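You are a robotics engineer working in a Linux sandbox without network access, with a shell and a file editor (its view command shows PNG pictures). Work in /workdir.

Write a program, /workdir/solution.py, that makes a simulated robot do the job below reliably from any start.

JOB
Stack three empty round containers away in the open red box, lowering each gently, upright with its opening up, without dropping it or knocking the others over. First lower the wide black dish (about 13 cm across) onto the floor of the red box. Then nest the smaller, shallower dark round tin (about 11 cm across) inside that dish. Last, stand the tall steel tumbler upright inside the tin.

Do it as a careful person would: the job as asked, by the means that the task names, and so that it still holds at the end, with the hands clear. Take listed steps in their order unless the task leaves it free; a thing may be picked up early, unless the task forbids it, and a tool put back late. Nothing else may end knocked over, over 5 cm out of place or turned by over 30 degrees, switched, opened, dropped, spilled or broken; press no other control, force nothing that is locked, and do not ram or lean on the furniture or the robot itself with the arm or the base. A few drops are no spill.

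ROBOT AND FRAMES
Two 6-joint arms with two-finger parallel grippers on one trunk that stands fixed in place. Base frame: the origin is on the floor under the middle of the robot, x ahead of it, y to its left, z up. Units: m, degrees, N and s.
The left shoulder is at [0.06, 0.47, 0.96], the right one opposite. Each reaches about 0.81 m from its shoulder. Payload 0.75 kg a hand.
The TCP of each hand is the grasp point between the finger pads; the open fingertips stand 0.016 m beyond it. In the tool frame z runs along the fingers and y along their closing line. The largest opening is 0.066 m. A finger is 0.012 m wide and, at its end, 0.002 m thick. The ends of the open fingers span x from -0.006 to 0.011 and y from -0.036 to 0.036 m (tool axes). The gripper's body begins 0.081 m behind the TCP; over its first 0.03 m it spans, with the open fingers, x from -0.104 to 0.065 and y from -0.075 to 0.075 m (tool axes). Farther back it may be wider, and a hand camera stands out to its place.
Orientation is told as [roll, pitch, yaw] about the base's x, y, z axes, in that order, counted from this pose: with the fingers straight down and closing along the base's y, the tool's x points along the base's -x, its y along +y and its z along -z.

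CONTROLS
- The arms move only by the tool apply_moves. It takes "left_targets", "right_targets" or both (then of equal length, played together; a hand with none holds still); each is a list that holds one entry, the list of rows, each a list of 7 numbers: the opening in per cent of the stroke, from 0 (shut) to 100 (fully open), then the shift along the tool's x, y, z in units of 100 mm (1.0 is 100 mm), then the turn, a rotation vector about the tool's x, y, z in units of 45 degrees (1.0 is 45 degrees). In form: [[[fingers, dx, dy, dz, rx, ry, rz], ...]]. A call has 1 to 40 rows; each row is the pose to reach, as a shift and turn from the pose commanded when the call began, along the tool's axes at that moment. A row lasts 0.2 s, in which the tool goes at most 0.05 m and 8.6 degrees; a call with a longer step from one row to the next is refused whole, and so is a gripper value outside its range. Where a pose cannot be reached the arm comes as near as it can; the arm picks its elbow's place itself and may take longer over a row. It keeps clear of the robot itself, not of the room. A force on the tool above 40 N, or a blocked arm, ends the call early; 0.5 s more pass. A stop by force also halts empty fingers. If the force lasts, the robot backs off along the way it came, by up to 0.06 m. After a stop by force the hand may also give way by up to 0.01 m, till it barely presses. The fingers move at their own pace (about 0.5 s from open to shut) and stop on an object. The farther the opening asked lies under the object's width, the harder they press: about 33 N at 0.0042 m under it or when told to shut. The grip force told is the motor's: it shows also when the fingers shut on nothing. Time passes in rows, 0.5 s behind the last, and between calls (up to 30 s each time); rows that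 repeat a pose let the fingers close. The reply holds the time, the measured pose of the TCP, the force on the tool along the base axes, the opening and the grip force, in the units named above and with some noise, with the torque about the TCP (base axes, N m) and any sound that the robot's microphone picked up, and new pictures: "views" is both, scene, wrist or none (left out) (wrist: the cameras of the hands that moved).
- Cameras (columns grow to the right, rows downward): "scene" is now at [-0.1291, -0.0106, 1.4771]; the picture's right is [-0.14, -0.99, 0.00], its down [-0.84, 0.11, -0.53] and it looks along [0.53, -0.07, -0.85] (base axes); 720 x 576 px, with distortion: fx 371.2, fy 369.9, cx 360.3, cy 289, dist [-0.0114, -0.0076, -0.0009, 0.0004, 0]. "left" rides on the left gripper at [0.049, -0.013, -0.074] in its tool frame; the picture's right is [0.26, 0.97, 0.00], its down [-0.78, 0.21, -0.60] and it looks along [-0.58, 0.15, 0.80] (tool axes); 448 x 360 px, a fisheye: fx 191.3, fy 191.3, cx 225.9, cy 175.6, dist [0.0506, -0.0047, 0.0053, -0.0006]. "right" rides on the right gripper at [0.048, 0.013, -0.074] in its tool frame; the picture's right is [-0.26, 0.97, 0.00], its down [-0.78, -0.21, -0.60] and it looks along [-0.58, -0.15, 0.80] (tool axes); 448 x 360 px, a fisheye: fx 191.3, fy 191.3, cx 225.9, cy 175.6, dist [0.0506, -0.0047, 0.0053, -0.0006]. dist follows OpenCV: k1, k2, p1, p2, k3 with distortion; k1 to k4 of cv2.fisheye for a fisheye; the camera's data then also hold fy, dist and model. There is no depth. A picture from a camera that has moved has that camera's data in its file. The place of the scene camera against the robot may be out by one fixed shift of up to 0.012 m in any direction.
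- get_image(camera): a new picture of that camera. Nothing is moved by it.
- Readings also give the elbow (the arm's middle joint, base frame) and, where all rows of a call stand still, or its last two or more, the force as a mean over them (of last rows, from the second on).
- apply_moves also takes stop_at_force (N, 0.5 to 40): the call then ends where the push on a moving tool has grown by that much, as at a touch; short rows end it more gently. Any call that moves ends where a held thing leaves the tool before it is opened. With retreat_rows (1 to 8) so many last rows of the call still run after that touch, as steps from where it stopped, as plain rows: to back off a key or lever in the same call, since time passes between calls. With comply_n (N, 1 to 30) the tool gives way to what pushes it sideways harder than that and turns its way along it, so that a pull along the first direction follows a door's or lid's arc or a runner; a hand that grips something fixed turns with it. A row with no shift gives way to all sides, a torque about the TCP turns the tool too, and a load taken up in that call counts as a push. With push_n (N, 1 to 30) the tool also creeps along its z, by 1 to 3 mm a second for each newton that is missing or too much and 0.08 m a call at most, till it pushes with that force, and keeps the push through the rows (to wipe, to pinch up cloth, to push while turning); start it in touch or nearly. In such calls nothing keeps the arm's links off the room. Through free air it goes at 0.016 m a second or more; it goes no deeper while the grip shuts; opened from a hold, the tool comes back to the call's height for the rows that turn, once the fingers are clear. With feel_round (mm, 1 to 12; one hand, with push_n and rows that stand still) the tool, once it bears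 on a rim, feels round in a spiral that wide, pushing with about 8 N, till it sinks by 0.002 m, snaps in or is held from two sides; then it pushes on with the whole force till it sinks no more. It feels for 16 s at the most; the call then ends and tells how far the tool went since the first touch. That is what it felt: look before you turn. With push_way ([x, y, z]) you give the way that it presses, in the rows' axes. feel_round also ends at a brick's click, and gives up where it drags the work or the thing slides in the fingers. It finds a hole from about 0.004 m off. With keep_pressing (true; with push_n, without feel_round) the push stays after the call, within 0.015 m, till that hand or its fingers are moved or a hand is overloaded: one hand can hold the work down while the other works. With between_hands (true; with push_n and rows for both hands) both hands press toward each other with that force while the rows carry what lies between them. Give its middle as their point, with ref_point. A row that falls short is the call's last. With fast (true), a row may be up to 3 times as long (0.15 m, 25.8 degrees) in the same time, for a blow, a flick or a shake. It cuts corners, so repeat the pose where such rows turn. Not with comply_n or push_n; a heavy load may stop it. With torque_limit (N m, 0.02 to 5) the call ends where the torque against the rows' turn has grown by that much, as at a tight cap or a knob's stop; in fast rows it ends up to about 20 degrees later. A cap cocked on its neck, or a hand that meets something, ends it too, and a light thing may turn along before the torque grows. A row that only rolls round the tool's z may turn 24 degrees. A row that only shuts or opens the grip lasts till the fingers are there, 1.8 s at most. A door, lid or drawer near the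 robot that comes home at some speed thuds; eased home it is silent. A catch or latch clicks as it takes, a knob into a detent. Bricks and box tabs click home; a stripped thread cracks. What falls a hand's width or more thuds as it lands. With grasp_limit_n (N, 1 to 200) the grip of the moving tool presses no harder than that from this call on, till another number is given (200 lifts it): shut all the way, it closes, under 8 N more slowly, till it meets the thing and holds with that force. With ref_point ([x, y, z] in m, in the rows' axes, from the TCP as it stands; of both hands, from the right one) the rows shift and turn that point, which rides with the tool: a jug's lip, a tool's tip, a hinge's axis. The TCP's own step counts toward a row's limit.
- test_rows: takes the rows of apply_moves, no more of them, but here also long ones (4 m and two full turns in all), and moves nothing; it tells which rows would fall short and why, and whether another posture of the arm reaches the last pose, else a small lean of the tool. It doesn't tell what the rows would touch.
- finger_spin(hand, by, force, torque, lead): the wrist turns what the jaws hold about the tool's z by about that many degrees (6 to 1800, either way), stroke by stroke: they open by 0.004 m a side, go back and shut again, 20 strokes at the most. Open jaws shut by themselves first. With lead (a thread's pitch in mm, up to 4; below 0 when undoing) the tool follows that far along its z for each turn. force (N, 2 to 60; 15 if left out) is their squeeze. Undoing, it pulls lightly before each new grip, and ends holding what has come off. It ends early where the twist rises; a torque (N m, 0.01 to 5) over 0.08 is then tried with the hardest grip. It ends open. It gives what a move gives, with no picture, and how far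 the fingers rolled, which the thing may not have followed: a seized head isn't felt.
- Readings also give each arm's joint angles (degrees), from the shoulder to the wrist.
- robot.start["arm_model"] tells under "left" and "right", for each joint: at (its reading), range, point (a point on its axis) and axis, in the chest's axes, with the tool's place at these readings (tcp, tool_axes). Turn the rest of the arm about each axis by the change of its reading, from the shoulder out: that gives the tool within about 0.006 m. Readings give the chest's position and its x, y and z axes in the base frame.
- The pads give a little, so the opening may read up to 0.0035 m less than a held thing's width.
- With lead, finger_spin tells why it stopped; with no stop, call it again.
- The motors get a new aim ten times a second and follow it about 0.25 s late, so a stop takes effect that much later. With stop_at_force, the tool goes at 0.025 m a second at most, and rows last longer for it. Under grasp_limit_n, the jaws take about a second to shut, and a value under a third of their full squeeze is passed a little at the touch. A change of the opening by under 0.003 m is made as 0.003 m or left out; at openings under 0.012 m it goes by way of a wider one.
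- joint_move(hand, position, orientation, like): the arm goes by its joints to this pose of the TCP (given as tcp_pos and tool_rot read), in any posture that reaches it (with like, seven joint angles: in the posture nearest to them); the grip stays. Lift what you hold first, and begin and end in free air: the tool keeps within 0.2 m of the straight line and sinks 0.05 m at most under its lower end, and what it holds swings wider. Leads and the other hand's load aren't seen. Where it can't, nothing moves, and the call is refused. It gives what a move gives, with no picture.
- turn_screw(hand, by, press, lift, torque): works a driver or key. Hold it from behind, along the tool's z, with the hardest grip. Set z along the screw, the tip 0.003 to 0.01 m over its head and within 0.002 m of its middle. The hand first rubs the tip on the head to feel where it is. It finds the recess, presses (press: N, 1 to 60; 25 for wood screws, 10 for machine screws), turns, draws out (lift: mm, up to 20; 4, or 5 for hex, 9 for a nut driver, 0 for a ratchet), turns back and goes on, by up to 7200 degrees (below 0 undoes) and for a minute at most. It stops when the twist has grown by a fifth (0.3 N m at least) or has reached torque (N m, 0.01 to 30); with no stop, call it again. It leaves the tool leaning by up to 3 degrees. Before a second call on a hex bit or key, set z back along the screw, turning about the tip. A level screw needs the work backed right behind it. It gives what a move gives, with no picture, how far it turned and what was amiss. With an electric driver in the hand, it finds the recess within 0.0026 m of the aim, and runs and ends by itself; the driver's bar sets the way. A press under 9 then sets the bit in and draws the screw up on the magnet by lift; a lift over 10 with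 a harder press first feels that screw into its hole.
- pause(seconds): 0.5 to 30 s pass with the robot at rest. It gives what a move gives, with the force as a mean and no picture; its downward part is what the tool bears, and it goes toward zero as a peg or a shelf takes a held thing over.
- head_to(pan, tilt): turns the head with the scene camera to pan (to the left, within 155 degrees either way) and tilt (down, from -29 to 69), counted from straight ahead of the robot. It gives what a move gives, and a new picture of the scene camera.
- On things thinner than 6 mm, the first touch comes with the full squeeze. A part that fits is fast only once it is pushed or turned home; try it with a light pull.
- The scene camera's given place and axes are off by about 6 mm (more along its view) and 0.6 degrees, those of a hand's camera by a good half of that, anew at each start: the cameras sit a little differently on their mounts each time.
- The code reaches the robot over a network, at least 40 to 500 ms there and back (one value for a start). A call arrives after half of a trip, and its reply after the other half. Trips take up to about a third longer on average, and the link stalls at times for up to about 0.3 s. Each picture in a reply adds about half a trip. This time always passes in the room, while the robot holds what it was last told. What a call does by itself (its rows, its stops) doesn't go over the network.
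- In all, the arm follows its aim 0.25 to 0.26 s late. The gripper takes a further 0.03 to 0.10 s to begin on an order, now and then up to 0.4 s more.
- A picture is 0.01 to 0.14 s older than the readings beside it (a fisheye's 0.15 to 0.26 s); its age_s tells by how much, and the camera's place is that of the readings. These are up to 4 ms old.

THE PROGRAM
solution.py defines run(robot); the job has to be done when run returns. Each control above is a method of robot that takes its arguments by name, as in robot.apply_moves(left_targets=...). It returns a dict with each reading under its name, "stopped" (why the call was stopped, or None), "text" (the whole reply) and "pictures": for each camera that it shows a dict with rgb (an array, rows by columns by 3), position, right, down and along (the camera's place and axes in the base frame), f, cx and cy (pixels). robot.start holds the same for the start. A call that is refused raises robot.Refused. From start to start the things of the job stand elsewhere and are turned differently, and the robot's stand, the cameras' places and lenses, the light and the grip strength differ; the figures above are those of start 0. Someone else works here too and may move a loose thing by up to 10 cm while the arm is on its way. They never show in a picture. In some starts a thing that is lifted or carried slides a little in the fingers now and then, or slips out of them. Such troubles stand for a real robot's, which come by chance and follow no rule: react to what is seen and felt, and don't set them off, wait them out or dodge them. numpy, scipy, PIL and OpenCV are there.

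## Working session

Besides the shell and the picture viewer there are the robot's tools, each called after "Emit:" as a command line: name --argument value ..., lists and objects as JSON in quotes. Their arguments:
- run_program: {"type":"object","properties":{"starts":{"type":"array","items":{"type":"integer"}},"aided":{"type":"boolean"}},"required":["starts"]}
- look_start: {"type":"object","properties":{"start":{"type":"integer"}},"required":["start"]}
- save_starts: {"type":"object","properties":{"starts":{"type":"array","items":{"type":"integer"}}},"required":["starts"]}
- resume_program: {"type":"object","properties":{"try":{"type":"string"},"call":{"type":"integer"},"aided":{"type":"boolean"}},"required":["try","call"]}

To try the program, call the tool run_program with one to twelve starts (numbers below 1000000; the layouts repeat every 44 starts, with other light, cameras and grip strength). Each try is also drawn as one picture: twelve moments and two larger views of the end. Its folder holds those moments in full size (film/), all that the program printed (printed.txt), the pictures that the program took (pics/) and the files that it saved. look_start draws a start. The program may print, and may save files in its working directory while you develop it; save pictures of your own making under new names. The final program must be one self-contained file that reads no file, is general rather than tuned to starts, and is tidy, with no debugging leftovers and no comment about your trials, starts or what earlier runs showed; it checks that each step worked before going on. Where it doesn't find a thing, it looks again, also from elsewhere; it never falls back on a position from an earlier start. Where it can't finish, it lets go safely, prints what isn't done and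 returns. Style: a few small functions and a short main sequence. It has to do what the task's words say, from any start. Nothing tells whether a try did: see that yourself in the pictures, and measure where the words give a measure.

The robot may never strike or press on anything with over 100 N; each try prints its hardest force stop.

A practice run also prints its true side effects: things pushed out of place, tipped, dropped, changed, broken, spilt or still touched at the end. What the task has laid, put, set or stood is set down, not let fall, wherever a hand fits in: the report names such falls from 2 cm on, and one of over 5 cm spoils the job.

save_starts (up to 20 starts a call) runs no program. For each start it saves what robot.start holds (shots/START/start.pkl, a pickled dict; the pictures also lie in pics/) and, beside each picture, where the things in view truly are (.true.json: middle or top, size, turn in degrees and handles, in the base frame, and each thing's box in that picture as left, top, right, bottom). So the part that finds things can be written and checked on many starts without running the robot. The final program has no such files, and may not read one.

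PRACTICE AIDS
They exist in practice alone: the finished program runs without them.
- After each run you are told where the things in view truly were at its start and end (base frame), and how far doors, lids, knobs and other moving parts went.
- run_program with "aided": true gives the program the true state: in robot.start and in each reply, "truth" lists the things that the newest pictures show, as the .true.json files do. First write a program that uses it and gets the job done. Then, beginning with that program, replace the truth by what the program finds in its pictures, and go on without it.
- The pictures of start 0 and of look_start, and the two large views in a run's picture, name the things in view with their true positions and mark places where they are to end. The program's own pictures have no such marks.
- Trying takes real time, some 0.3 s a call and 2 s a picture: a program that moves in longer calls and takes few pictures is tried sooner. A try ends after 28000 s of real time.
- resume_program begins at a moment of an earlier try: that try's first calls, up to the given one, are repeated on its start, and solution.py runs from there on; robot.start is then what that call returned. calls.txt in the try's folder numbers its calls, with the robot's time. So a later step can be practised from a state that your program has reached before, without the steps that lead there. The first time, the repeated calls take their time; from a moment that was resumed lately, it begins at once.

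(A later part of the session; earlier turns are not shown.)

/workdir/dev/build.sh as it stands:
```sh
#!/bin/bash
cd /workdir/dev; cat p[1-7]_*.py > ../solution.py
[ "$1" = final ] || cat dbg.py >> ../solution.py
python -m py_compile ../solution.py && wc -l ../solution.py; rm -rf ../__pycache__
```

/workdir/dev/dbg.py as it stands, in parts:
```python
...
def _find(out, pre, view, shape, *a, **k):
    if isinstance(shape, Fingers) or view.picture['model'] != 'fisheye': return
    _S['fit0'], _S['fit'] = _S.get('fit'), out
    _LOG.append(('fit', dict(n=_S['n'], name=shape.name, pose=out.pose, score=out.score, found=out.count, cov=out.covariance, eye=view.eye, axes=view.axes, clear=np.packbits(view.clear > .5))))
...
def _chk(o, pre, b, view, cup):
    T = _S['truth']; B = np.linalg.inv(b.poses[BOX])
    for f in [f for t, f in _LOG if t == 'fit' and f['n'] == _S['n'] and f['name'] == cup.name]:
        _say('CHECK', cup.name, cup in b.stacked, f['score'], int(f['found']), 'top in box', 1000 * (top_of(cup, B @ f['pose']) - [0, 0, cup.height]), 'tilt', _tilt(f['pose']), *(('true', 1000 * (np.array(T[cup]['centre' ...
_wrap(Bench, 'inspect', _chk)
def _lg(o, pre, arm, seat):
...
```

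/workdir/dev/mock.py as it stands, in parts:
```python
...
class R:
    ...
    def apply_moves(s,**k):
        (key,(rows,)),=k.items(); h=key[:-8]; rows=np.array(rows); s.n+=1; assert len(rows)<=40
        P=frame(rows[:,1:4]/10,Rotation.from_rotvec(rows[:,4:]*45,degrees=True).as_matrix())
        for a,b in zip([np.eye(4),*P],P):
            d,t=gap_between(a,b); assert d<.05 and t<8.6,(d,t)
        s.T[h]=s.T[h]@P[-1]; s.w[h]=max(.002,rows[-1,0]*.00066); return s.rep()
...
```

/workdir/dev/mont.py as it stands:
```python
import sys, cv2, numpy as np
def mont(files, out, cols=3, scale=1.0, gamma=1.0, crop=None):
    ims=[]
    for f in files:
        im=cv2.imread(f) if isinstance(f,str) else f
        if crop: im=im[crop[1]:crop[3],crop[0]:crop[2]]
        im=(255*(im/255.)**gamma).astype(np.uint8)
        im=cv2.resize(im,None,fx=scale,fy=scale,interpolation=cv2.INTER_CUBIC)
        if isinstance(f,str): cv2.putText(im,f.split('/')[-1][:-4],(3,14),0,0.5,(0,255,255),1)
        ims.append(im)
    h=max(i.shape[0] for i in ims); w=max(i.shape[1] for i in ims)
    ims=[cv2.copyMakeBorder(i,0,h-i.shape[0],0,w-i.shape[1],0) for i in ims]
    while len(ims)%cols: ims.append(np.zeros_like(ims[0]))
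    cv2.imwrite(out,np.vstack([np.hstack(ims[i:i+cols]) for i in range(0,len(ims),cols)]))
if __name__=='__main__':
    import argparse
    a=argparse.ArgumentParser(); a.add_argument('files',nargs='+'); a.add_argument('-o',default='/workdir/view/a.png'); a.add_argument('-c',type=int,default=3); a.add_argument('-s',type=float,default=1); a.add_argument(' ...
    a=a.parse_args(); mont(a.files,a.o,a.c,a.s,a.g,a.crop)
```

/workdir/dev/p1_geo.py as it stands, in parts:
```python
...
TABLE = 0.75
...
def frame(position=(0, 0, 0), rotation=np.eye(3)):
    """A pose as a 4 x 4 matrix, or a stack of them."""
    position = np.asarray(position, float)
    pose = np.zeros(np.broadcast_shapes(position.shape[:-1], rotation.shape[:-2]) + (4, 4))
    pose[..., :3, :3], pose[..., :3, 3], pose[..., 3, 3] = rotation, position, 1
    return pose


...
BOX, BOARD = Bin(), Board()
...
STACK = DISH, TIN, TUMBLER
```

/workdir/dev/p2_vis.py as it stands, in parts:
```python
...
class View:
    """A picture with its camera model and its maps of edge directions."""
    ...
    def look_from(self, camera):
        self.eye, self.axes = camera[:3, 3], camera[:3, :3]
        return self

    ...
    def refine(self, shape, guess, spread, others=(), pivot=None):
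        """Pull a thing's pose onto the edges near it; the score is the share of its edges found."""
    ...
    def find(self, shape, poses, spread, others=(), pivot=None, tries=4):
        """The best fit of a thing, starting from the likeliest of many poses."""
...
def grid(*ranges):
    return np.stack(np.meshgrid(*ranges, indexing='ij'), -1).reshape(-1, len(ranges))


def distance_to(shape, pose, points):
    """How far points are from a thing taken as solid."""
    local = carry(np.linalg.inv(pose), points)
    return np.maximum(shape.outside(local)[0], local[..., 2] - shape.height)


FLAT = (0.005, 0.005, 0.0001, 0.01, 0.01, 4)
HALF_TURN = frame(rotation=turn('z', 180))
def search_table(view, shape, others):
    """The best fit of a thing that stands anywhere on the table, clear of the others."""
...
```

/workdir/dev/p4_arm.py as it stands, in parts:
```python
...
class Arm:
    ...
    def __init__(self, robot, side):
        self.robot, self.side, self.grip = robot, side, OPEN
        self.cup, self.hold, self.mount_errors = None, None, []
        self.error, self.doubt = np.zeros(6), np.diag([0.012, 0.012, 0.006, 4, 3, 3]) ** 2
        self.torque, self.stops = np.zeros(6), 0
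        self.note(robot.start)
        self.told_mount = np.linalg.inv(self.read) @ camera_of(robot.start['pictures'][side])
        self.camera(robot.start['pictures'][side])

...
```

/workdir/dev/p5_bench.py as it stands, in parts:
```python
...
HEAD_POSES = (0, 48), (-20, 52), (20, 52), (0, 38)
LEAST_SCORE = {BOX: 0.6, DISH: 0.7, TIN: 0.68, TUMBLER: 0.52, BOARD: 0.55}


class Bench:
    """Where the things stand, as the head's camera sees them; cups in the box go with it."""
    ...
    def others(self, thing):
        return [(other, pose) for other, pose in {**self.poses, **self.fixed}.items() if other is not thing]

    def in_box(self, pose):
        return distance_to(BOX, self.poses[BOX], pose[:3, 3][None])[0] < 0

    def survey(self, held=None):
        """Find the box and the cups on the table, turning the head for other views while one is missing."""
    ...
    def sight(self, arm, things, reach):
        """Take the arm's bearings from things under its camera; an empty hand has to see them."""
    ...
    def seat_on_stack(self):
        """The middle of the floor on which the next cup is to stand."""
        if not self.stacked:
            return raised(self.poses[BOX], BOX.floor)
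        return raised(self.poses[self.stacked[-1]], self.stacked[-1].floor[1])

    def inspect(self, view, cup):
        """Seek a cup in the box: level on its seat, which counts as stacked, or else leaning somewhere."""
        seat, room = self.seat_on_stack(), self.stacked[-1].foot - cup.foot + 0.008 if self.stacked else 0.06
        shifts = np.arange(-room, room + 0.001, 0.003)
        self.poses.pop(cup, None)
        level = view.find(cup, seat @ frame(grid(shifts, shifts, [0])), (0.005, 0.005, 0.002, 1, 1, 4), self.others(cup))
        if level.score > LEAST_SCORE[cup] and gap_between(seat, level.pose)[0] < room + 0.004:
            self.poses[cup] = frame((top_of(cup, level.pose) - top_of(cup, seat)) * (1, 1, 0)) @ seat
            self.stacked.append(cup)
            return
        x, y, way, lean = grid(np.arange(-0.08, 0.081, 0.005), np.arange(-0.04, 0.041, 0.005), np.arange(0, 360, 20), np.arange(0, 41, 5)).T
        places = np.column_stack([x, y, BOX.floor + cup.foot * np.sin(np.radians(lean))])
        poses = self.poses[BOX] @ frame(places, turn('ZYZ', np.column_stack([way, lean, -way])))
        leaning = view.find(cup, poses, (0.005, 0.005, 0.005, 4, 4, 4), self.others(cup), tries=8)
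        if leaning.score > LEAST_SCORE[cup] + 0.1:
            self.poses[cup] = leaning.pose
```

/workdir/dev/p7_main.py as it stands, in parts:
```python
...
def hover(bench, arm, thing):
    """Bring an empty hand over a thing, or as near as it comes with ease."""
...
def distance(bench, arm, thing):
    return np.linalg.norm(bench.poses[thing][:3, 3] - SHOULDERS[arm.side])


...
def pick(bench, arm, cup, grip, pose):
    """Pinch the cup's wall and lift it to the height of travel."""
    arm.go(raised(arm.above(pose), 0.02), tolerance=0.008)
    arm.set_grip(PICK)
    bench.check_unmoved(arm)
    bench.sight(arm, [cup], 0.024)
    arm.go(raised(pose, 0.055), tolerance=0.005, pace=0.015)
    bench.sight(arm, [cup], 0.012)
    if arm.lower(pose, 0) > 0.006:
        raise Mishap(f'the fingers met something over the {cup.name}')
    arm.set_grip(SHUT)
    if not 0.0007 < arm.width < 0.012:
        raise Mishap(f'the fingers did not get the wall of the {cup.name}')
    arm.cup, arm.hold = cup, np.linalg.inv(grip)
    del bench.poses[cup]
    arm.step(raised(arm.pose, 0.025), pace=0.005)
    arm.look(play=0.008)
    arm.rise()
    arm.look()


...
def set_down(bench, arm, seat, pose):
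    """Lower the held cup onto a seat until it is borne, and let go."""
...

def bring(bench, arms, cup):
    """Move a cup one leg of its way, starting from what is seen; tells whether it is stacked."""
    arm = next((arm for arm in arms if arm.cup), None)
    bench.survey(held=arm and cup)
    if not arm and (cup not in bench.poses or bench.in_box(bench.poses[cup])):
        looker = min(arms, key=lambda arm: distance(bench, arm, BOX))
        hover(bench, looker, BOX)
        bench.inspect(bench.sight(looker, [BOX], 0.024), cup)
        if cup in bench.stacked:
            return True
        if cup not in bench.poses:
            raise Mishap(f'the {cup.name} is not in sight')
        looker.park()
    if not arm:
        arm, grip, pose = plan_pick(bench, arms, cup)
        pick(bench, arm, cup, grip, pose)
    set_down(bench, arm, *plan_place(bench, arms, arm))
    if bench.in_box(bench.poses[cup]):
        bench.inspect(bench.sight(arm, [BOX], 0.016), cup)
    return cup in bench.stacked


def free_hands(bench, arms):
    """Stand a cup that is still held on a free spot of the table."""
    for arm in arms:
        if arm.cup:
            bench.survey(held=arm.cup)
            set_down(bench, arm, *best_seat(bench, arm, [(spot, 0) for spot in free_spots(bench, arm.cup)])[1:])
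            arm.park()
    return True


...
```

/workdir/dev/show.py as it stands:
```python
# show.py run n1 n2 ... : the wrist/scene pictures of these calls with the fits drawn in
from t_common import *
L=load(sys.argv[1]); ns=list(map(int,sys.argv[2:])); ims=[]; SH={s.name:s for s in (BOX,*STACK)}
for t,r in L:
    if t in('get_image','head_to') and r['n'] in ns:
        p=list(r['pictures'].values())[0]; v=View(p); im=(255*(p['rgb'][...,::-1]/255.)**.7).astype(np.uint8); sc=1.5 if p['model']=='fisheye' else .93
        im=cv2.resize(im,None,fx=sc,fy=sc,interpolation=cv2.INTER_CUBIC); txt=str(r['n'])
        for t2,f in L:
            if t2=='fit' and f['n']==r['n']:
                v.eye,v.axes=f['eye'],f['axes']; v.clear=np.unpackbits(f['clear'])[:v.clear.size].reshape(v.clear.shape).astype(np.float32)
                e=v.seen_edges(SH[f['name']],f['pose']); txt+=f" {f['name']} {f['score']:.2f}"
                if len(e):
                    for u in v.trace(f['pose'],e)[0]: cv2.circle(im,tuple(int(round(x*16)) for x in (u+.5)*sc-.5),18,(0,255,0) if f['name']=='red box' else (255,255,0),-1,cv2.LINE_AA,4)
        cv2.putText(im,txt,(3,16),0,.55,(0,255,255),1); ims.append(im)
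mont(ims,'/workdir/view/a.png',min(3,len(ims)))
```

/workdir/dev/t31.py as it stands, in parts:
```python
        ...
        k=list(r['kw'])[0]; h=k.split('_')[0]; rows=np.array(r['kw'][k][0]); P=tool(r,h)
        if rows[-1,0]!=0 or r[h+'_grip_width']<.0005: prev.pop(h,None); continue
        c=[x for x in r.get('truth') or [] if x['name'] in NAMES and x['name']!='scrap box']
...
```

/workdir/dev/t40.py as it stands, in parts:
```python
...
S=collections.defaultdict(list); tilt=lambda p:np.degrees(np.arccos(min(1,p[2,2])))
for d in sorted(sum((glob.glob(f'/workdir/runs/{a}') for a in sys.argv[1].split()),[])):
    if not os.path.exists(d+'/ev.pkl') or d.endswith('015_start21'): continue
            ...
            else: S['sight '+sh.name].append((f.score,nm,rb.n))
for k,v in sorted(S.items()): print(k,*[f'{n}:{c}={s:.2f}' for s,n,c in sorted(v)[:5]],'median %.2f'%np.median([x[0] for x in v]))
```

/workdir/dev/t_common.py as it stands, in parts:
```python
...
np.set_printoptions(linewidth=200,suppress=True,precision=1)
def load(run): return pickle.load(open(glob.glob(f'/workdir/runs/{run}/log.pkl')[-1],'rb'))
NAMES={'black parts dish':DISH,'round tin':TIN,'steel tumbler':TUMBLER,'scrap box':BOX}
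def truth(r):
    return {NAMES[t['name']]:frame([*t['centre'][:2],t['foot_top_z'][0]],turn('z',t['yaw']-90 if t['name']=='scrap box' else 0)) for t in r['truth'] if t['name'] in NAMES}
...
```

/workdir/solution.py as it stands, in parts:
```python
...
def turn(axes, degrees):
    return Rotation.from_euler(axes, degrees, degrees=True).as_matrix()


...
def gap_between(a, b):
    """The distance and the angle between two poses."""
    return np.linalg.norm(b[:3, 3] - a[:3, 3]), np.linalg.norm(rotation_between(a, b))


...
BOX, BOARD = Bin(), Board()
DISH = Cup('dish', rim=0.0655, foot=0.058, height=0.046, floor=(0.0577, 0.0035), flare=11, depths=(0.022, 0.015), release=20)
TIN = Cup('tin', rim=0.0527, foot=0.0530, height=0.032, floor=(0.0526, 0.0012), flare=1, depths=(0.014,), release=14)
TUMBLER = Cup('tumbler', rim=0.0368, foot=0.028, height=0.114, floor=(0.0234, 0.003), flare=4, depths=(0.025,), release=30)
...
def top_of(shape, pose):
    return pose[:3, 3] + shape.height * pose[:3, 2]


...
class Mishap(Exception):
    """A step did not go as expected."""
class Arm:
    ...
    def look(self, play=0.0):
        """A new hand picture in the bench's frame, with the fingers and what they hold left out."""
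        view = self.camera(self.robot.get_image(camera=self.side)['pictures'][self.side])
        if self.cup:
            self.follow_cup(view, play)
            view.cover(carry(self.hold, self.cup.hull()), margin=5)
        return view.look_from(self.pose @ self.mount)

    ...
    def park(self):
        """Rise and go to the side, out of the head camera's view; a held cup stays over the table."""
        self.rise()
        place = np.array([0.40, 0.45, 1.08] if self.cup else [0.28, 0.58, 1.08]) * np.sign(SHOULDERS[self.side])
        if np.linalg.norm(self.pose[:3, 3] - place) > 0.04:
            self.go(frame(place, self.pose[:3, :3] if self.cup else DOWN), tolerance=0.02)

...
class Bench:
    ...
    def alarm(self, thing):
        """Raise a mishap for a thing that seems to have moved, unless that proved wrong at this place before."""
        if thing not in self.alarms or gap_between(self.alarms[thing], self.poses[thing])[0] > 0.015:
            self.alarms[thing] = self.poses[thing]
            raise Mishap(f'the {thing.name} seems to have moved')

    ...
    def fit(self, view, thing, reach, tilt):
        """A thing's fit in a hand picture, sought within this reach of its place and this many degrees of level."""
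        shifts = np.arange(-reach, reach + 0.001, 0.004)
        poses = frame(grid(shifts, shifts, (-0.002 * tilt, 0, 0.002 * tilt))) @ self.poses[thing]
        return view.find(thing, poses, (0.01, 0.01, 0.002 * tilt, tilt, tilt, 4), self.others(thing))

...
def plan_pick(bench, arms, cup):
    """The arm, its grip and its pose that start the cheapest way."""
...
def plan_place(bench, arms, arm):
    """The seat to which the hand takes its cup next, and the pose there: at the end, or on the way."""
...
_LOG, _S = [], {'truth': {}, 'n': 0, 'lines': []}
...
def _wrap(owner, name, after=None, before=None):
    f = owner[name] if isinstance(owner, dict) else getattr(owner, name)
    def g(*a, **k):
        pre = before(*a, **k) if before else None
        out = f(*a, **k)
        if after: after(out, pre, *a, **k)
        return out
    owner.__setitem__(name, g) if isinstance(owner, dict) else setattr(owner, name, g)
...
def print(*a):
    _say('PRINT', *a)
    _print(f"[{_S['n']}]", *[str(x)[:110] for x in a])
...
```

```bash
cd /workdir/dev; awk -F'[][]' '$2>=30 && $2<=44' ../runs/018_start387231/trace.txt | cut -c1-190; python - <<'EOF'
s=open('p7_main.py').read()
s=s.replace("""        raise Mishap(f'the fingers met something over the {cup.name}')
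""","""        raise Mishap(f'the fingers met something over the {cup.name}')
    if bench.fit(arm.look(), cup, 0.008, tilt=2).score < 0.5:
        bench.alarm(cup)
""")
open('p7_main.py','w').write(s)
open('drop.py','w').write('''

_DROP = {13: (DISH, 1), 20: (TIN, 2), 39: (TUMBLER, 1), 26: (TIN, 4), 17: (TUMBLER, 5), 8: (DISH, 3), 3: (TUMBLER, 2), 11: (DISH, 2)}
_AT = {13: (0.415, -0.231), 20: (0.363, -0.247), 39: (0.515, -0.172), 26: (0.506, -0.239), 17: (0.387, -0.308), 8: (0.526, -0.293), 3: (0.46, -0.235), 11: (0.548, -0.441)}
def _drop(o, pre, arm, **k):
    if 'layout' not in _S and DISH in _S['truth']:
        _S['layout'] = min(_AT, key=lambda l: np.hypot(*(np.array(_AT[l]) - _S['truth'][DISH]['centre'][:2])))
    if arm.cup and arm.cup is _DROP[_S['layout']][0]:
        _S['looks'] = _S.get('looks', 0) + 1
        if _S['looks'] == _DROP[_S['layout']][1]:
            print('harness lets the', arm.cup.name, 'slip')
            arm.robot.apply_moves(**{arm.side + '_targets': [[[25, 0, 0, 0, 0, 0, 0]] * 4 + [[0] * 7] * 4]})
_wrap(Arm, 'look', _drop)
''')
EOF
./build.sh; cat drop.py >> ../solution.py; python -m py_compile ../solution.py; rm -rf ../__pycache__
```

```text
[30]  lower to 0.00 got 1.16 calls 4 off [ 1.2 -0.0] w 29.90 tau -2.50
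[31]  grip 0 w 3.20 moved [ 0.0 -0.9 -0.5]
[33]   hold 0.79 0.86 change [-5.3  0.2  5.2 -0.1 -0.0 -0.2] held true-est (box axes) [-12.5 -10.8   2.3] tilt true 2 est 0.21 w 3.20
[34]  go r [ 608.8 -449.9  943.8] calls 1 off [-2.6 -0.4 -1.5 -0.1  0.2 -0.2] lean 0.00
[35]   hold 0.77 0.79 change [ 0.1  0.6  0.9 -0.2 -0.0 -0.0] held true-est (box axes) [-13.1 -12.0   3.1] tilt true 2 est 0.43 w 3.20
[35] PLACE BOX [ 0.0 -0.0  4.0] right dish [ 456.5 -249.3  800.3] tooltilt 10.74 stretch 406.32 cl 13.35 q [ 30.0  39.0  92.0  -5.0  38.0 111.0] dip 0.00
[37]  go r [ 456.5 -249.3  943.3] calls 2 off [ 0.7  1.4 -1.6 -0.4 -0.1 -0.2] lean 0.00
[38] PRINT Starting afresh: the red box seems to have moved.
[39]  go r [ 400.0 -450.0 1080.0] calls 1 off [-4.4 -1.0  2.0  0.8 -0.2 -0.1] lean 0.00
[40] SURVEY red box [ 520.9 -237.4] off [32.9 -5.4] tin [487.6 -74.0] off [17.6 -0.0] tumbler [543.1 162.6] off [24.1  7.6] yaw -176.67 edge 0.36 board [567.1 530.9]
[40] PLACE BOX [-24.0  -0.0   4.0] right dish [ 479.7 -242.4  800.3] tooltilt 10.74 stretch 430.69 cl 11.35 q [ 30.0  43.0  86.0  -6.0  41.0 116.0] dip 0.00
[41]  go r [ 479.7 -242.4  943.3] calls 1 off [-1.1 -2.9 -6.1 -0.7  0.9  0.0] lean 0.00
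[43]   hold 0.77 0.76 change [ 0.1  0.5  0.8 -0.1 -0.0 -0.0] held true-est (box axes) [-13.7  -4.2   1.2] tilt true 4 est 1.10 w 3.20
[43]   sight r red box 0.98 45 seen [-14.0  -3.6   4.5   0.4   0.8   0.1] err [ 28.7 -13.7  -5.8  -1.4   0.6   1.7] held true-est (box axes) [-3.2 -1.6  4.0] tilt true 4 est 1.67 w 3.20
[44]  lower to 115.00 got 114.92 calls 1 off [ 0.4 -1.0] w 3.20 tau 4.16 held true-est (box axes) [-3.8 -3.5  3.0] tilt true 5 est 0.24 w 3.20
1149 ../solution.py
```

Emit:
run_program --starts '[13,20,39,26,17,8,3]' --aided true

```text
start 13: the program ran to its end; ended at 389 s after 189 calls; force stops 0; side effects: none; picture: runs/019_start13/film.png
truly, at the start (base frame, m): black parts dish middle [0.415, -0.231, 0.773], turned -134.0 degrees; scrap box middle [0.397, 0.003, 0.812], turned 82.0 degrees; round tin middle [0.362, 0.225, 0.766], turned 114.0 degrees; steel tumbler middle [0.55, 0.248, 0.807], turned -52.0 degrees
truly, at the end (base frame, m): black parts dish middle [0.371, 0.011, 0.777], turned 31.0 degrees; scrap box middle [0.397, 0.005, 0.813], turned 82.0 degrees; round tin middle [0.37, 0.01, 0.774], turned -26.0 degrees; steel tumbler middle [0.371, 0.009, 0.819], turned -28.0 degrees
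truly, parts that move: cooler motor shaft turns from 0 (shut) to 360 (open) degrees: -0 at the start, -0 to -0 on the way, -0 at the end; tester dial turns from 0 (shut) to 110 (open) degrees: 0 at the start, 0 to 0 on the way, 0 at the end
[25] Starting afresh: the right hand does not see the dish.
[43] harness lets the dish slip
[45] Starting afresh: the dish slipped out of the right hand.
[189] The dish, the tin and the tumbler are stacked in the box.

start 20: the program ran to its end; ended at 447 s after 199 calls; force stops 0; side effects: none; picture: runs/019_start20/film.png
truly, at the start (base frame, m): black parts dish middle [0.363, -0.247, 0.773], turned -94.0 degrees; scrap box middle [0.42, -0.001, 0.812], turned 119.0 degrees; round tin middle [0.421, 0.244, 0.766], turned -126.0 degrees; steel tumbler middle [0.479, 0.461, 0.807], turned 104.0 degrees
truly, at the end (base frame, m): black parts dish middle [0.451, 0.014, 0.777], turned -121.0 degrees; scrap box middle [0.42, 0.0, 0.813], turned 119.0 degrees; round tin middle [0.452, 0.013, 0.774], turned -104.0 degrees; steel tumbler middle [0.457, 0.007, 0.819], turned 82.0 degrees
truly, parts that move: cooler motor shaft turns from 0 (shut) to 360 (open) degrees: -0 at the start, -0 to -0 on the way, -0 at the end; tester dial turns from 0 (shut) to 110 (open) degrees: 0 at the start, 0 to 0 on the way, 0 at the end
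[79] Starting afresh: the tin seems to have moved.
[99] harness lets the tin slip
[101] Starting afresh: the tin slipped out of the left hand.
[199] The dish, the tin and the tumbler are stacked in the box.

start 39: the program ran to its end; ended at 349 s after 176 calls; force stops 0; side effects: none; picture: runs/019_start39/film.png
truly, at the start (base frame, m): black parts dish middle [0.515, -0.172, 0.773], turned -118.0 degrees; scrap box middle [0.439, 0.022, 0.812], turned -92.0 degrees; round tin middle [0.474, 0.191, 0.766], turned 22.0 degrees; steel tumbler middle [0.451, 0.437, 0.807], turned -5.0 degrees
truly, at the end (base frame, m): black parts dish middle [0.447, 0.014, 0.777], turned -128.0 degrees; scrap box middle [0.439, 0.018, 0.813], turned -92.0 degrees; round tin middle [0.448, 0.014, 0.774], turned 15.0 degrees; steel tumbler middle [0.449, 0.012, 0.819], turned 161.0 degrees
truly, parts that move: cooler motor shaft turns from 0 (shut) to 360 (open) degrees: -0 at the start, -0 to -0 on the way, -0 at the end; tester dial turns from 0 (shut) to 110 (open) degrees: 0 at the start, 0 to 0 on the way, 0 at the end
[126] harness lets the tumbler slip
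[128] Starting afresh: the tumbler slipped out of the left hand.
[176] The dish, the tin and the tumbler are stacked in the box.

start 26: the program ran to its end; ended at 311 s after 150 calls; force stops 0; side effects: none; picture: runs/019_start26/film.png
truly, at the start (base frame, m): black parts dish middle [0.506, -0.239, 0.773], turned -112.0 degrees; scrap box middle [0.454, -0.004, 0.812], turned -97.0 degrees; round tin middle [0.469, 0.164, 0.766], turned -92.0 degrees; steel tumbler middle [0.5, 0.366, 0.807], turned 159.0 degrees
truly, at the end (base frame, m): black parts dish middle [0.45, -0.008, 0.777], turned -104.0 degrees; scrap box middle [0.453, -0.007, 0.813], turned -96.0 degrees; round tin middle [0.451, -0.008, 0.774], turned -33.0 degrees; steel tumbler middle [0.45, -0.013, 0.819], turned -159.0 degrees
truly, parts that move: cooler motor shaft turns from 0 (shut) to 360 (open) degrees: -0 at the start, -0 to -0 on the way, -0 at the end; tester dial turns from 0 (shut) to 110 (open) degrees: 0 at the start, 0 to 0 on the way, 0 at the end
[87] harness lets the tin slip
[89] Starting afresh: the tin slipped out of the left hand.
[150] The dish, the tin and the tumbler are stacked in the box.

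start 17: the program ran to its end; ended at 406 s after 163 calls; force stops 0; side effects: none; picture: runs/019_start17/film.png
truly, at the start (base frame, m): black parts dish middle [0.387, -0.308, 0.773], turned -28.0 degrees; scrap box middle [0.416, -0.014, 0.812], turned 77.0 degrees; round tin middle [0.406, 0.235, 0.766], turned 164.0 degrees; steel tumbler middle [0.533, 0.259, 0.807], turned 179.0 degrees
truly, at the end (base frame, m): black parts dish middle [0.4, -0.019, 0.777], turned -136.0 degrees; scrap box middle [0.419, -0.02, 0.813], turned 78.0 degrees; round tin middle [0.4, -0.02, 0.774], turned 149.0 degrees; steel tumbler middle [0.397, -0.02, 0.819], turned 162.0 degrees
truly, parts that move: cooler motor shaft turns from 0 (shut) to 360 (open) degrees: -0 at the start, -0 to -0 on the way, -0 at the end; tester dial turns from 0 (shut) to 110 (open) degrees: 0 at the start, 0 to 0 on the way, 0 at the end
[148] harness lets the tumbler slip
[150] Starting afresh: the tumbler slipped out of the left hand.
[155] Starting afresh: neither hand can take the tumbler where it stands.
[156] Starting afresh: neither hand can take the tumbler where it stands.
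[157] Starting afresh: neither hand can take the tumbler where it stands.
[158] Starting afresh: neither hand can take the tumbler where it stands.
[159] Starting afresh: neither hand can take the tumbler where it stands.
[160] Starting afresh: neither hand can take the tumbler where it stands.
[161] Starting afresh: neither hand can take the tumbler where it stands.
[162] Starting afresh: neither hand can take the tumbler where it stands.
[163] Starting afresh: neither hand can take the tumbler where it stands.
[163] Not stacked: tumbler.

start 8: the program ran to its end; ended at 394 s after 163 calls; force stops 0; side effects: dark bowl was dropped, not set down; black parts dish was let fall 13 cm into its place; picture: runs/019_start8/film.png
truly, at the start (base frame, m): black parts dish middle [0.526, -0.293, 0.773], turned 176.0 degrees; scrap box middle [0.405, 0.029, 0.812], turned -104.0 degrees; round tin middle [0.386, 0.229, 0.766], turned -50.0 degrees; steel tumbler middle [0.498, 0.381, 0.807], turned 32.0 degrees
truly, at the end (base frame, m): black parts dish middle [0.414, 0.025, 0.777], turned -107.0 degrees; scrap box middle [0.405, 0.029, 0.813], turned -104.0 degrees; round tin middle [0.415, 0.024, 0.774], turned -19.0 degrees; steel tumbler middle [0.41, 0.023, 0.819], turned 13.0 degrees
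truly, parts that move: cooler motor shaft turns from 0 (shut) to 360 (open) degrees: -0 at the start, -0 to -0 on the way, -0 at the end; tester dial turns from 0 (shut) to 110 (open) degrees: 0 at the start, 0 to 0 on the way, 0 at the end
[42] harness lets the dish slip
[44] Starting afresh: the dish slipped out of the right hand.
[57] Starting afresh: the tumbler seems to have moved.
[163] The dish, the tin and the tumbler are stacked in the box.

start 3: the program ran to its end; ended at 446 s after 177 calls; force stops 0; side effects: tumbler tipped; picture: runs/019_start3/film.png
truly, at the start (base frame, m): black parts dish middle [0.46, -0.235, 0.773], turned 81.0 degrees; scrap box middle [0.43, -0.01, 0.812], turned 90.0 degrees; round tin middle [0.431, 0.148, 0.766], turned 179.0 degrees; steel tumbler middle [0.419, 0.35, 0.807], turned 146.0 degrees
truly, at the end (base frame, m): black parts dish middle [0.462, -0.01, 0.777], turned 53.0 degrees; scrap box middle [0.43, -0.01, 0.813], turned 90.0 degrees; round tin middle [0.463, -0.01, 0.774], turned -115.0 degrees; steel tumbler middle [0.068, 0.507, 0.032], turned -122.0 degrees
truly, parts that move: cooler motor shaft turns from 0 (shut) to 360 (open) degrees: -0 at the start, -0 to -0 on the way, -0 at the end; tester dial turns from 0 (shut) to 110 (open) degrees: 0 at the start, 0 to 0 on the way, 0 at the end
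[128] harness lets the tumbler slip
[130] Starting afresh: the tumbler slipped out of the left hand.
[136] Starting afresh: neither hand can take the tumbler where it stands.
[138] Starting afresh: neither hand can take the tumbler where it stands.
[147] Starting afresh: the left hand does not see the tumbler.
[160] Starting afresh: the left hand does not see the tumbler.
[166] Starting afresh: neither hand can take the tumbler where it stands.
[177] The dish, the tin and the tumbler are stacked in the box.
```

```bash
cd /workdir/dev; awk -F'[][]' '$2>=150 && $2<=156' ../runs/019_start17/trace.txt | cut -c1-200; echo; awk -F'[][]' '$2>=130' ../runs/019_start3/trace.txt | grep -E "SURVEY|CHECK|PICK|PRINT" | cut -c1-150; grep -h "CHECK" ../runs/019_start{8,26}/trace.txt | cut -c1-140; python show.py 019_start17 155; cp ../view/a.png /tmp/1.png; python show.py 019_start3 135 176; python - <<'EOF'
import cv2,numpy as np
cv2.imwrite('/workdir/view/a.png',np.hstack([cv2.imread('/tmp/1.png'),cv2.imread('/workdir/view/a.png')]))
EOF
```

```text
[150] PRINT Starting afresh: the tumbler slipped out of the left hand.
[151]  grip 14 w 10.00 moved [ 0.0  0.7 -0.6]
[153]  go l [ 280.0  580.0 1080.0] calls 2 off [-1.1 -0.3 -1.4 -0.5  0.0 -0.2] lean 0.00
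[154]  grip 100 w 66.00 moved [-0.3  1.4 -0.1]
[155] SURVEY red box [417.8 -17.2] off [-1.2  2.8] tumbler [641.4   6.1] off [244.4  26.1] dish [396.7 -15.2] off [-3.3  3.8] tin [397.8 -20.0] off [-2.2  0.0] yaw -10.98 edge 0.30 board [543.4 557.4]
[155] PRINT Starting afresh: neither hand can take the tumbler where it stands.
[156] SURVEY red box [417.8 -17.3] off [-1.2  2.7] tumbler [641.5   6.4] off [244.5  26.4] dish [396.7 -15.3] off [-3.3  3.7] tin [397.8 -20.1] off [-2.2 -0.1] yaw -10.96 edge 0.30 board [543.4 557.4]
[156] PRINT Starting afresh: neither hand can take the tumbler where it stands.

[130] PRINT Starting afresh: the tumbler slipped out of the left hand.
[136] SURVEY red box [428.3  -7.1] off [-1.7  2.9] tumbler [633.5   2.8] off [ 565.5 -504.2] dish [458.0  -7.4] off [-4.0  2.6] tin [458.7  -7.1] off 
[136] PRINT Starting afresh: neither hand can take the tumbler where it stands.
[138] SURVEY red box [427.7  -6.8] off [-2.3  3.2] tumbler [633.7   1.9] off [ 565.7 -505.1] dish [457.4  -7.1] off [-4.6  2.9] tin [458.1  -6.9] off 
[138] PRINT Starting afresh: neither hand can take the tumbler where it stands.
[140] SURVEY red box [427.7  -6.9] off [-2.3  3.1] tumbler [632.9   5.1] off [ 564.9 -501.9] dish [457.4  -7.2] off [-4.6  2.8] tin [458.1  -6.9] off 
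[140] PICK left tumbler [643.6  39.3 855.2] tooltilt 35.20 stretch 610.52 cl -12.24 q [-37.0  85.0   0.0   4.0  60.0 167.0] cpu 4.59
[147] PRINT Starting afresh: the left hand does not see the tumbler.
[154] SURVEY red box [424.9 -10.5] off [-5.1 -0.5] tumbler [629.6   0.8] off [ 561.6 -506.2] dish [454.6 -11.0] off [-7.4 -1.0] tin [455.3 -10.7] off 
[154] PICK left tumbler [639.0  35.2 858.1] tooltilt 35.20 stretch 612.83 cl -11.21 q [-39.0  84.0   0.0  11.0  62.0 -25.0] cpu 6.05
[160] PRINT Starting afresh: the left hand does not see the tumbler.
[166] SURVEY red box [427.6  -6.9] off [-2.4  3.1] tumbler [633.5   2.5] off [ 565.5 -504.5] dish [457.3  -7.2] off [-4.7  2.8] tin [458.0  -6.9] off 
[166] PRINT Starting afresh: neither hand can take the tumbler where it stands.
[170] SURVEY red box [426.2  -8.6] off [-3.8  1.4] dish [455.8  -9.0] off [-6.2  1.0] tin [456.6  -8.7] off [-6.4  1.3] yaw 0.05 edge 0.29 board [522.
[175] CHECK tumbler True 0.61 128 top in box [22.4 11.1  9.9] tilt 0.26 true [-361.6  517.3 -775.0] 84
[177] PRINT The dish, the tin and the tumbler are stacked in the box.
[68] CHECK dish True 0.94 128 top in box [-6.3  3.9  5.2] tilt 0.52 true [-7.5  1.2  4.0] 0
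[114] CHECK tin True 0.95 132 top in box [-7.0  1.5 11.0] tilt 0.31 true [-10.9   2.4   8.0] 0
[162] CHECK tumbler True 0.72 155 top in box [-6.3  3.4 14.4] tilt 0.59 true [-6.3  4.6 12.0] 0
[61] CHECK dish True 0.93 119 top in box [3.5 0.1 5.5] tilt 0.29 true [3.9 1.4 4.0] 0
[103] CHECK tin True 0.92 139 top in box [ 4.6  3.0 12.3] tilt 0.19 true [3.0 0.3 8.0] 0
[148] CHECK tumbler True 0.84 113 top in box [ 4.1  6.2 16.6] tilt 1.12 true [ 2.3  6.3 12.0] 0
```

View /workdir/view/a.png

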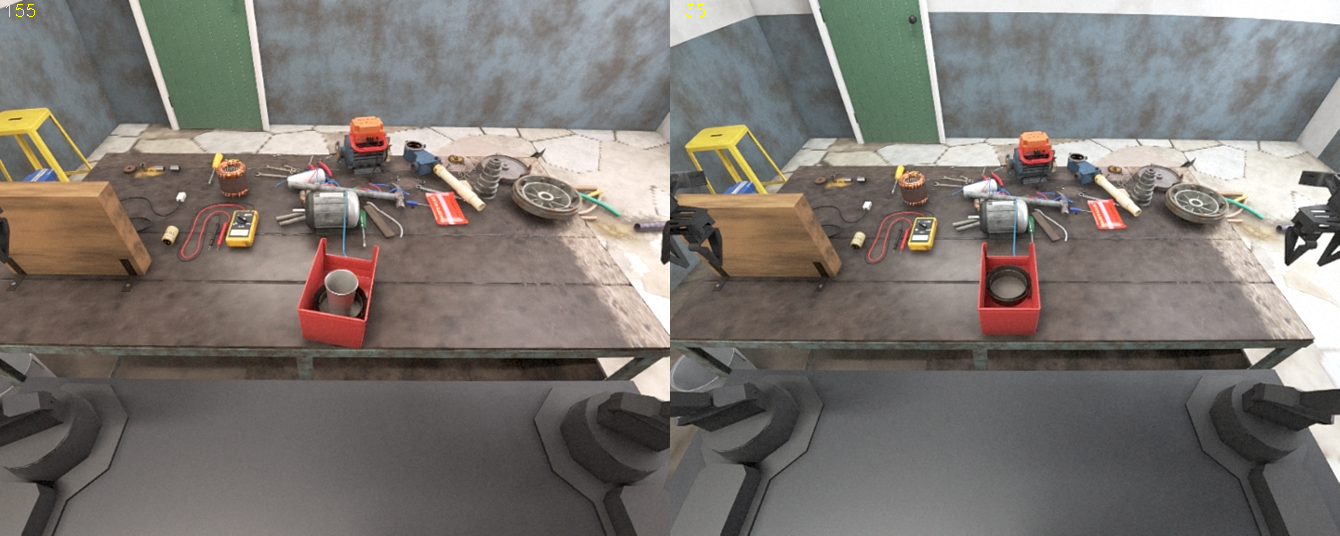

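```bash
cd /workdir/dev; export OMP_NUM_THREADS=1; cat > t41.py <<'EOF'
# true / false scores of the in-box check, and of the table search for a cup that is not on the table
from t_common import *
S=collections.defaultdict(list)
for d in sorted(sum((glob.glob(f'/workdir/runs/{a}') for a in sys.argv[1].split()),[])):
    L=pickle.load(open(d+'/log.pkl','rb')); nm=d[15:].replace('_start','/'); R={r['n']:r for t,r in L if 'kw' in r}; seen=set()
    def level(v,b,cup):
        seat=b.seat_on_stack(); room=b.stacked[-1].foot-cup.foot+.008 if b.stacked else .06; sh=np.arange(-room,room+.001,.003)
        return v.find(cup,seat@frame(grid(sh,sh,[0])),(.005,.005,.002,1,1,4),b.others(cup))
    def bench(box,T,upto):
        b=Bench(None); b.poses={BOX:box}
        for c in STACK[:upto]: b.poses[c]=frame([*(T[c]-T[BOX]+box)[:2,3],b.seat_on_stack()[2,3]]); b.stacked.append(c)
        return b
    inb=lambda T:[c for c in STACK if c in T and distance_to(BOX,T[BOX],T[c][None,:3,3]+[0,0,.005])[0]<0 and T[c][2,3]<.77]
    for t,r in L:
        if t=='head_to':
            T=truth(r); k=len(inb(T)); key=(k,r['kw']['pan'],r['kw']['tilt'])
            if key in seen or k<1: continue
            seen.add(key); v=View(r['pictures']['scene']); box=search_table(v,BOX,[]).pose
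            if box[:3,0]@T[BOX][:3,0]<0: box=v.refine(BOX,box@HALF_TURN,FLAT).pose
            if k>=2: f=level(v,bench(box,T,2),TUMBLER); S['head tumbler '+str(k==3)].append((f.score,nm,r['n'],f.count))
            if k==1:
                o=[(BOX,box)]+[(c,frame([*(T[c]-T[BOX]+box)[:2,3],TABLE])) for c in STACK[1:] if c in T]
                for c in STACK: f=search_table(v,c,o); S['table false '+c.name].append((f.score,nm,r['n'],f.count))
        if t=='fit' and r['name']=='red box' and r['score']>.5:
            p=R[r['n']]; (h,pic),=p['pictures'].items(); T=truth(p)
            if p.get(h+'_grip_width',[x for n,x in R.items() if n<r['n'] and h+'_grip_width' in x][-1][h+'_grip_width'])<.06 or BOX not in T: continue
            k=len(inb(T)); v=View(pic); v.eye,v.axes=r['eye'],r['axes']; v.clear=np.unpackbits(r['clear'])[:v.clear.size].reshape(v.clear.shape).astype(np.float32)
            if inb(T)!=list(STACK[:k]) or k==0 and ('e',) in seen: continue
            if k==0: seen.add(('e',))
            v.look_from(frame([*T[BOX][:2,3],TABLE],T[BOX][:3,:3])@np.linalg.inv(r['pose'])@frame(v.eye,v.axes)); box=frame([*T[BOX][:2,3],TABLE],T[BOX][:3,:3])
            if k<3: f=level(v,bench(box,T,k),STACK[k]); S['hand False '+STACK[k].name].append((f.score,nm,r['n'],f.count))
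for k,v in sorted(S.items()): print(k,len(v),*[f'{n}:{c}={s:.2f}(n{m})' for s,n,c,m in sorted(v,reverse='True' not in k)[:5]],'median %.2f'%np.median([x[0] for x in v]))
EOF
(python t41.py '018*' > /tmp/a.txt 2>&1 & python t41.py '019* 017*' > /tmp/b.txt 2>&1; wait); cat /tmp/a.txt /tmp/b.txt; grep -h "CHECK" ../runs/01[89]*/trace.txt | awk '{print $3,$5}' | sort -k1,1 -k2n | awk '{c[$1]++; if(c[$1]<=5) printf "%s %s; ",$1,$2}'
```

```text
hand False dish 12 18/387231:8=0.36(n118) 18/21138:9=0.33(n102) 18/572032:9=0.32(n123) 18/880033:8=0.31(n122) 18/2523:8=0.30(n117) median 0.29
hand False tin 12 18/228829:62=0.73(n129) 18/40064:78=0.70(n122) 18/2523:64=0.69(n120) 18/4944:61=0.69(n131) 18/10137:65=0.68(n116) median 0.65
hand False tumbler 12 18/228829:152=0.58(n165) 18/2523:175=0.51(n117) 18/387231:129=0.48(n156) 18/40064:122=0.48(n113) 18/10137:106=0.47(n114) median 0.46
head tumbler False 12 18/572032:115=0.45(n71) 18/136427:128=0.36(n82) 18/10137:109=0.35(n116) 18/1026:155=0.35(n120) 18/21138:159=0.34(n116) median 0.33
table false dish 12 18/66026:66=0.45(n153) 18/880033:72=0.44(n152) 18/136427:67=0.44(n152) 18/2523:66=0.42(n152) 18/10137:68=0.42(n146) median 0.39
table false tin 12 18/136427:67=0.49(n159) 18/66026:66=0.48(n159) 18/2523:66=0.48(n159) 18/880033:72=0.46(n159) 18/1026:65=0.44(n158) median 0.42
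table false tumbler 12 18/10137:68=0.52(n123) 18/40064:80=0.51(n135) 18/21138:67=0.48(n136) 18/66026:66=0.47(n131) 18/880033:72=0.47(n136) median 0.46
Traceback (most recent call last):
  File "/workdir/dev/t41.py", line 25, in <module>
    p=R[r['n']]; (h,pic),=p['pictures'].items(); T=truth(p)
                 ^^^^^^^^
ValueError: not enough values to unpack (expected 1, got 0)
dish 0.74; dish 0.78; dish 0.78; dish 0.81; dish 0.82; tin 0.88; tin 0.88; tin 0.89; tin 0.90; tin 0.90; tumbler 0.61; tumbler 0.68; tumbler 0.71; tumbler 0.72; tumbler 0.76; 
```

```bash
cd /workdir/dev; export OMP_NUM_THREADS=1; sed -i "s/        if t=='fit' and r\['name'\]=='red box' and r\['score'\]>.5:/        if t=='fit' and r['name']=='red box' and r['score']>.5 and R[r['n']]['pictures']:/" t41.py; (python t41.py '019*' > /tmp/a.txt 2>&1 & python t41.py '017*' > /tmp/b.txt 2>&1; wait); cat /tmp/a.txt /tmp/b.txt | cut -c1-170; ls ../runs/018_start1026/film | head -40 | tr '\n' ' '
```

```text
hand False dish 7 19/13:8=0.33(n112) 19/3:9=0.32(n104) 19/39:9=0.32(n113) 19/20:9=0.29(n120) 19/26:9=0.27(n106) median 0.29
hand False tin 7 19/20:65=0.75(n120) 19/3:65=0.74(n103) 19/17:67=0.71(n121) 19/8:68=0.70(n114) 19/26:61=0.70(n117) median 0.70
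hand False tumbler 8 19/3:175=0.61(n128) 19/26:103=0.56(n128) 19/3:109=0.49(n158) 19/17:115=0.46(n116) 19/13:141=0.45(n107) median 0.46
head tumbler False 13 19/8:117=0.42(n105) 19/17:118=0.38(n118) 19/26:98=0.37(n116) 19/26:96=0.35(n113) 19/13:144=0.34(n122) median 0.32
head tumbler True 1 19/17:155=0.75(n135) median 0.75
table false dish 10 19/39:67=0.48(n128) 19/3:68=0.45(n152) 19/20:68=0.43(n154) 19/8:52=0.42(n154) 19/26:64=0.42(n153) median 0.42
table false tin 10 19/17:70=0.53(n108) 19/39:67=0.53(n143) 19/3:68=0.51(n159) 19/8:52=0.50(n159) 19/26:64=0.49(n159) median 0.49
table false tumbler 10 19/17:70=0.52(n126) 19/8:50=0.50(n134) 19/8:52=0.50(n136) 19/8:51=0.50(n135) 19/3:68=0.50(n134) median 0.50
hand False dish 8 17/41:7=0.35(n94) 17/13:8=0.30(n116) 17/39:9=0.30(n110) 17/3:9=0.29(n120) 17/20:9=0.29(n126) median 0.29
hand False tin 8 17/20:65=0.74(n116) 17/3:77=0.73(n106) 17/11:70=0.71(n124) 17/37:125=0.71(n119) 17/13:62=0.70(n126) median 0.70
hand False tumbler 8 17/37:169=0.57(n164) 17/20:111=0.55(n162) 17/41:166=0.54(n162) 17/8:112=0.47(n118) 17/11:120=0.47(n120) median 0.47
head tumbler False 8 17/41:168=0.52(n79) 17/8:115=0.41(n105) 17/20:114=0.38(n123) 17/13:112=0.35(n119) 17/3:127=0.29(n111) median 0.32
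table false dish 8 17/41:80=0.47(n152) 17/20:68=0.45(n154) 17/3:80=0.44(n152) 17/39:66=0.43(n152) 17/8:69=0.42(n153) median 0.43
table false tin 8 17/39:66=0.55(n146) 17/3:80=0.49(n159) 17/20:68=0.48(n159) 17/41:80=0.48(n159) 17/8:69=0.48(n159) median 0.48
table false tumbler 8 17/39:66=0.53(n135) 17/20:68=0.49(n136) 17/8:69=0.49(n134) 17/3:80=0.49(n136) 17/37:128=0.48(n135) median 0.48
00_0s.png 01_28s.png 02_62s.png 03_80s.png 04_119s.png 05_149s.png 06_212s.png 07_249s.png 08_329s.png 09_374s.png 10_427s.png 11_461s.png 
```

```bash
cd /workdir/dev; export OMP_NUM_THREADS=1; python - <<'EOF'
s=open('p5_bench.py').read()
s=s.replace("LEAST_SCORE = {BOX: 0.6, DISH: 0.7, TIN: 0.68, TUMBLER: 0.52, BOARD: 0.55}\n",
"LEAST_SCORE = {BOX: 0.6, DISH: 0.66, TIN: 0.66, TUMBLER: 0.6, BOARD: 0.55}\nLEAST_IN_BOX = {DISH: 0.65, TIN: 0.8, TUMBLER: 0.65}  # there the edges of the cup below can pass for some of its own\n")
old=s[s.index("    def inspect"):]
new='''    def seek_seated(self, view, cup):
        """Tell whether a cup stands level on its seat in the box, and if so count it as stacked."""
        seat, room = self.seat_on_stack(), self.stacked[-1].foot - cup.foot + 0.008 if self.stacked else 0.06
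        shifts = np.arange(-room, room + 0.001, 0.003)
        self.poses.pop(cup, None)
        fit = view.find(cup, seat @ frame(grid(shifts, shifts, [0])), (0.005, 0.005, 0.002, 1, 1, 4), self.others(cup))
        if fit.score > LEAST_IN_BOX[cup] and gap_between(seat, fit.pose)[0] < room + 0.004:
            self.poses[cup] = frame((top_of(cup, fit.pose) - top_of(cup, seat)) * (1, 1, 0)) @ seat
            self.stacked.append(cup)
        return cup in self.stacked

    def seek_leaning(self, view, cup):
        """Find a cup that stands or leans anywhere in the box."""
        x, y, way, lean = grid(np.arange(-0.08, 0.081, 0.005), np.arange(-0.04, 0.041, 0.005),
                               np.arange(0, 360, 20), np.arange(0, 41, 5)).T
        places = np.column_stack([x, y, BOX.floor + cup.foot * np.sin(np.radians(lean))])
        poses = self.poses[BOX] @ frame(places, turn('ZYZ', np.column_stack([way, lean, -way])))
        fit = view.find(cup, poses, (0.005, 0.005, 0.005, 4, 4, 4), self.others(cup), tries=8)
        if fit.score < LEAST_IN_BOX[cup] + 0.05:
            raise Mishap(f'the {cup.name} is not in sight')
        self.poses[cup] = fit.pose
'''
open('p5_bench.py','w').write(s.replace(old,new))
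s=open('p7_main.py').read()
old=s[s.index("def bring"):s.index("def free_hands")]
new='''def search_box(bench, arms, cup):
    """Look for a cup in the box, the tall one first from the head, then from above; tells whether it is stacked."""
    if cup is TUMBLER and bench.seek_seated(bench.view, cup):
        return True
    arm = min(arms, key=lambda arm: distance(bench, arm, BOX))
    hover(bench, arm, BOX)
    view = bench.sight(arm, [BOX], 0.024)
    if bench.seek_seated(view, cup):
        return True
    bench.seek_leaning(view, cup)
    arm.park()
    return False


def bring(bench, arms, cup):
    """Move a cup one leg of its way, starting from what is seen; tells whether it is stacked."""
    arm = next((arm for arm in arms if arm.cup), None)
    bench.survey(held=arm and cup)
    if not arm:
        if (cup not in bench.poses or bench.in_box(bench.poses[cup])) and search_box(bench, arms, cup):
            return True
        arm, grip, pose = plan_pick(bench, arms, cup)
        pick(bench, arm, cup, grip, pose)
    set_down(bench, arm, *plan_place(bench, arms, arm))
    return bench.in_box(bench.poses[cup]) and bench.seek_seated(bench.sight(arm, [BOX], 0.016), cup)


'''
open('p7_main.py','w').write(s.replace(old,new))
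s=open('dbg.py').read()
s=s.replace("_wrap(Bench, 'inspect', _chk)","_wrap(Bench, 'seek_seated', _chk)\n_wrap(Bench, 'seek_leaning', _chk)")
s=s.replace("    if isinstance(shape, Fingers) or view.picture['model'] != 'fisheye': return\n","    _S['last'] = out\n    if isinstance(shape, Fingers) or view.picture['model'] != 'fisheye': return\n")
s=s.replace("    for f in [f for t, f in _LOG if t == 'fit' and f['n'] == _S['n'] and f['name'] == cup.name]:\n","    for f in [dict(pose=_S['last'].pose, score=_S['last'].score, found=_S['last'].count)]:\n")
open('dbg.py','w').write(s)
s=open('drop.py').read()
s=s.replace("_DROP = {13: (DISH, 1), 20: (TIN, 2), 39: (TUMBLER, 1), 26: (TIN, 4), 17: (TUMBLER, 5), 8: (DISH, 3), 3: (TUMBLER, 2), 11: (DISH, 2)}","_DROP = {13: (TUMBLER, 4), 20: (TIN, 3), 39: (TIN, 5), 26: (TUMBLER, 3), 17: (TUMBLER, 5), 8: (TIN, 3), 3: (TUMBLER, 2), 11: (DISH, 2)}")
open('drop.py','w').write(s)
EOF
./build.sh; python mock.py 2>&1 | tail -4; cat drop.py >> ../solution.py
```

```text
1162 ../solution.py
Not stacked: dish, tin, tumbler.
350
```

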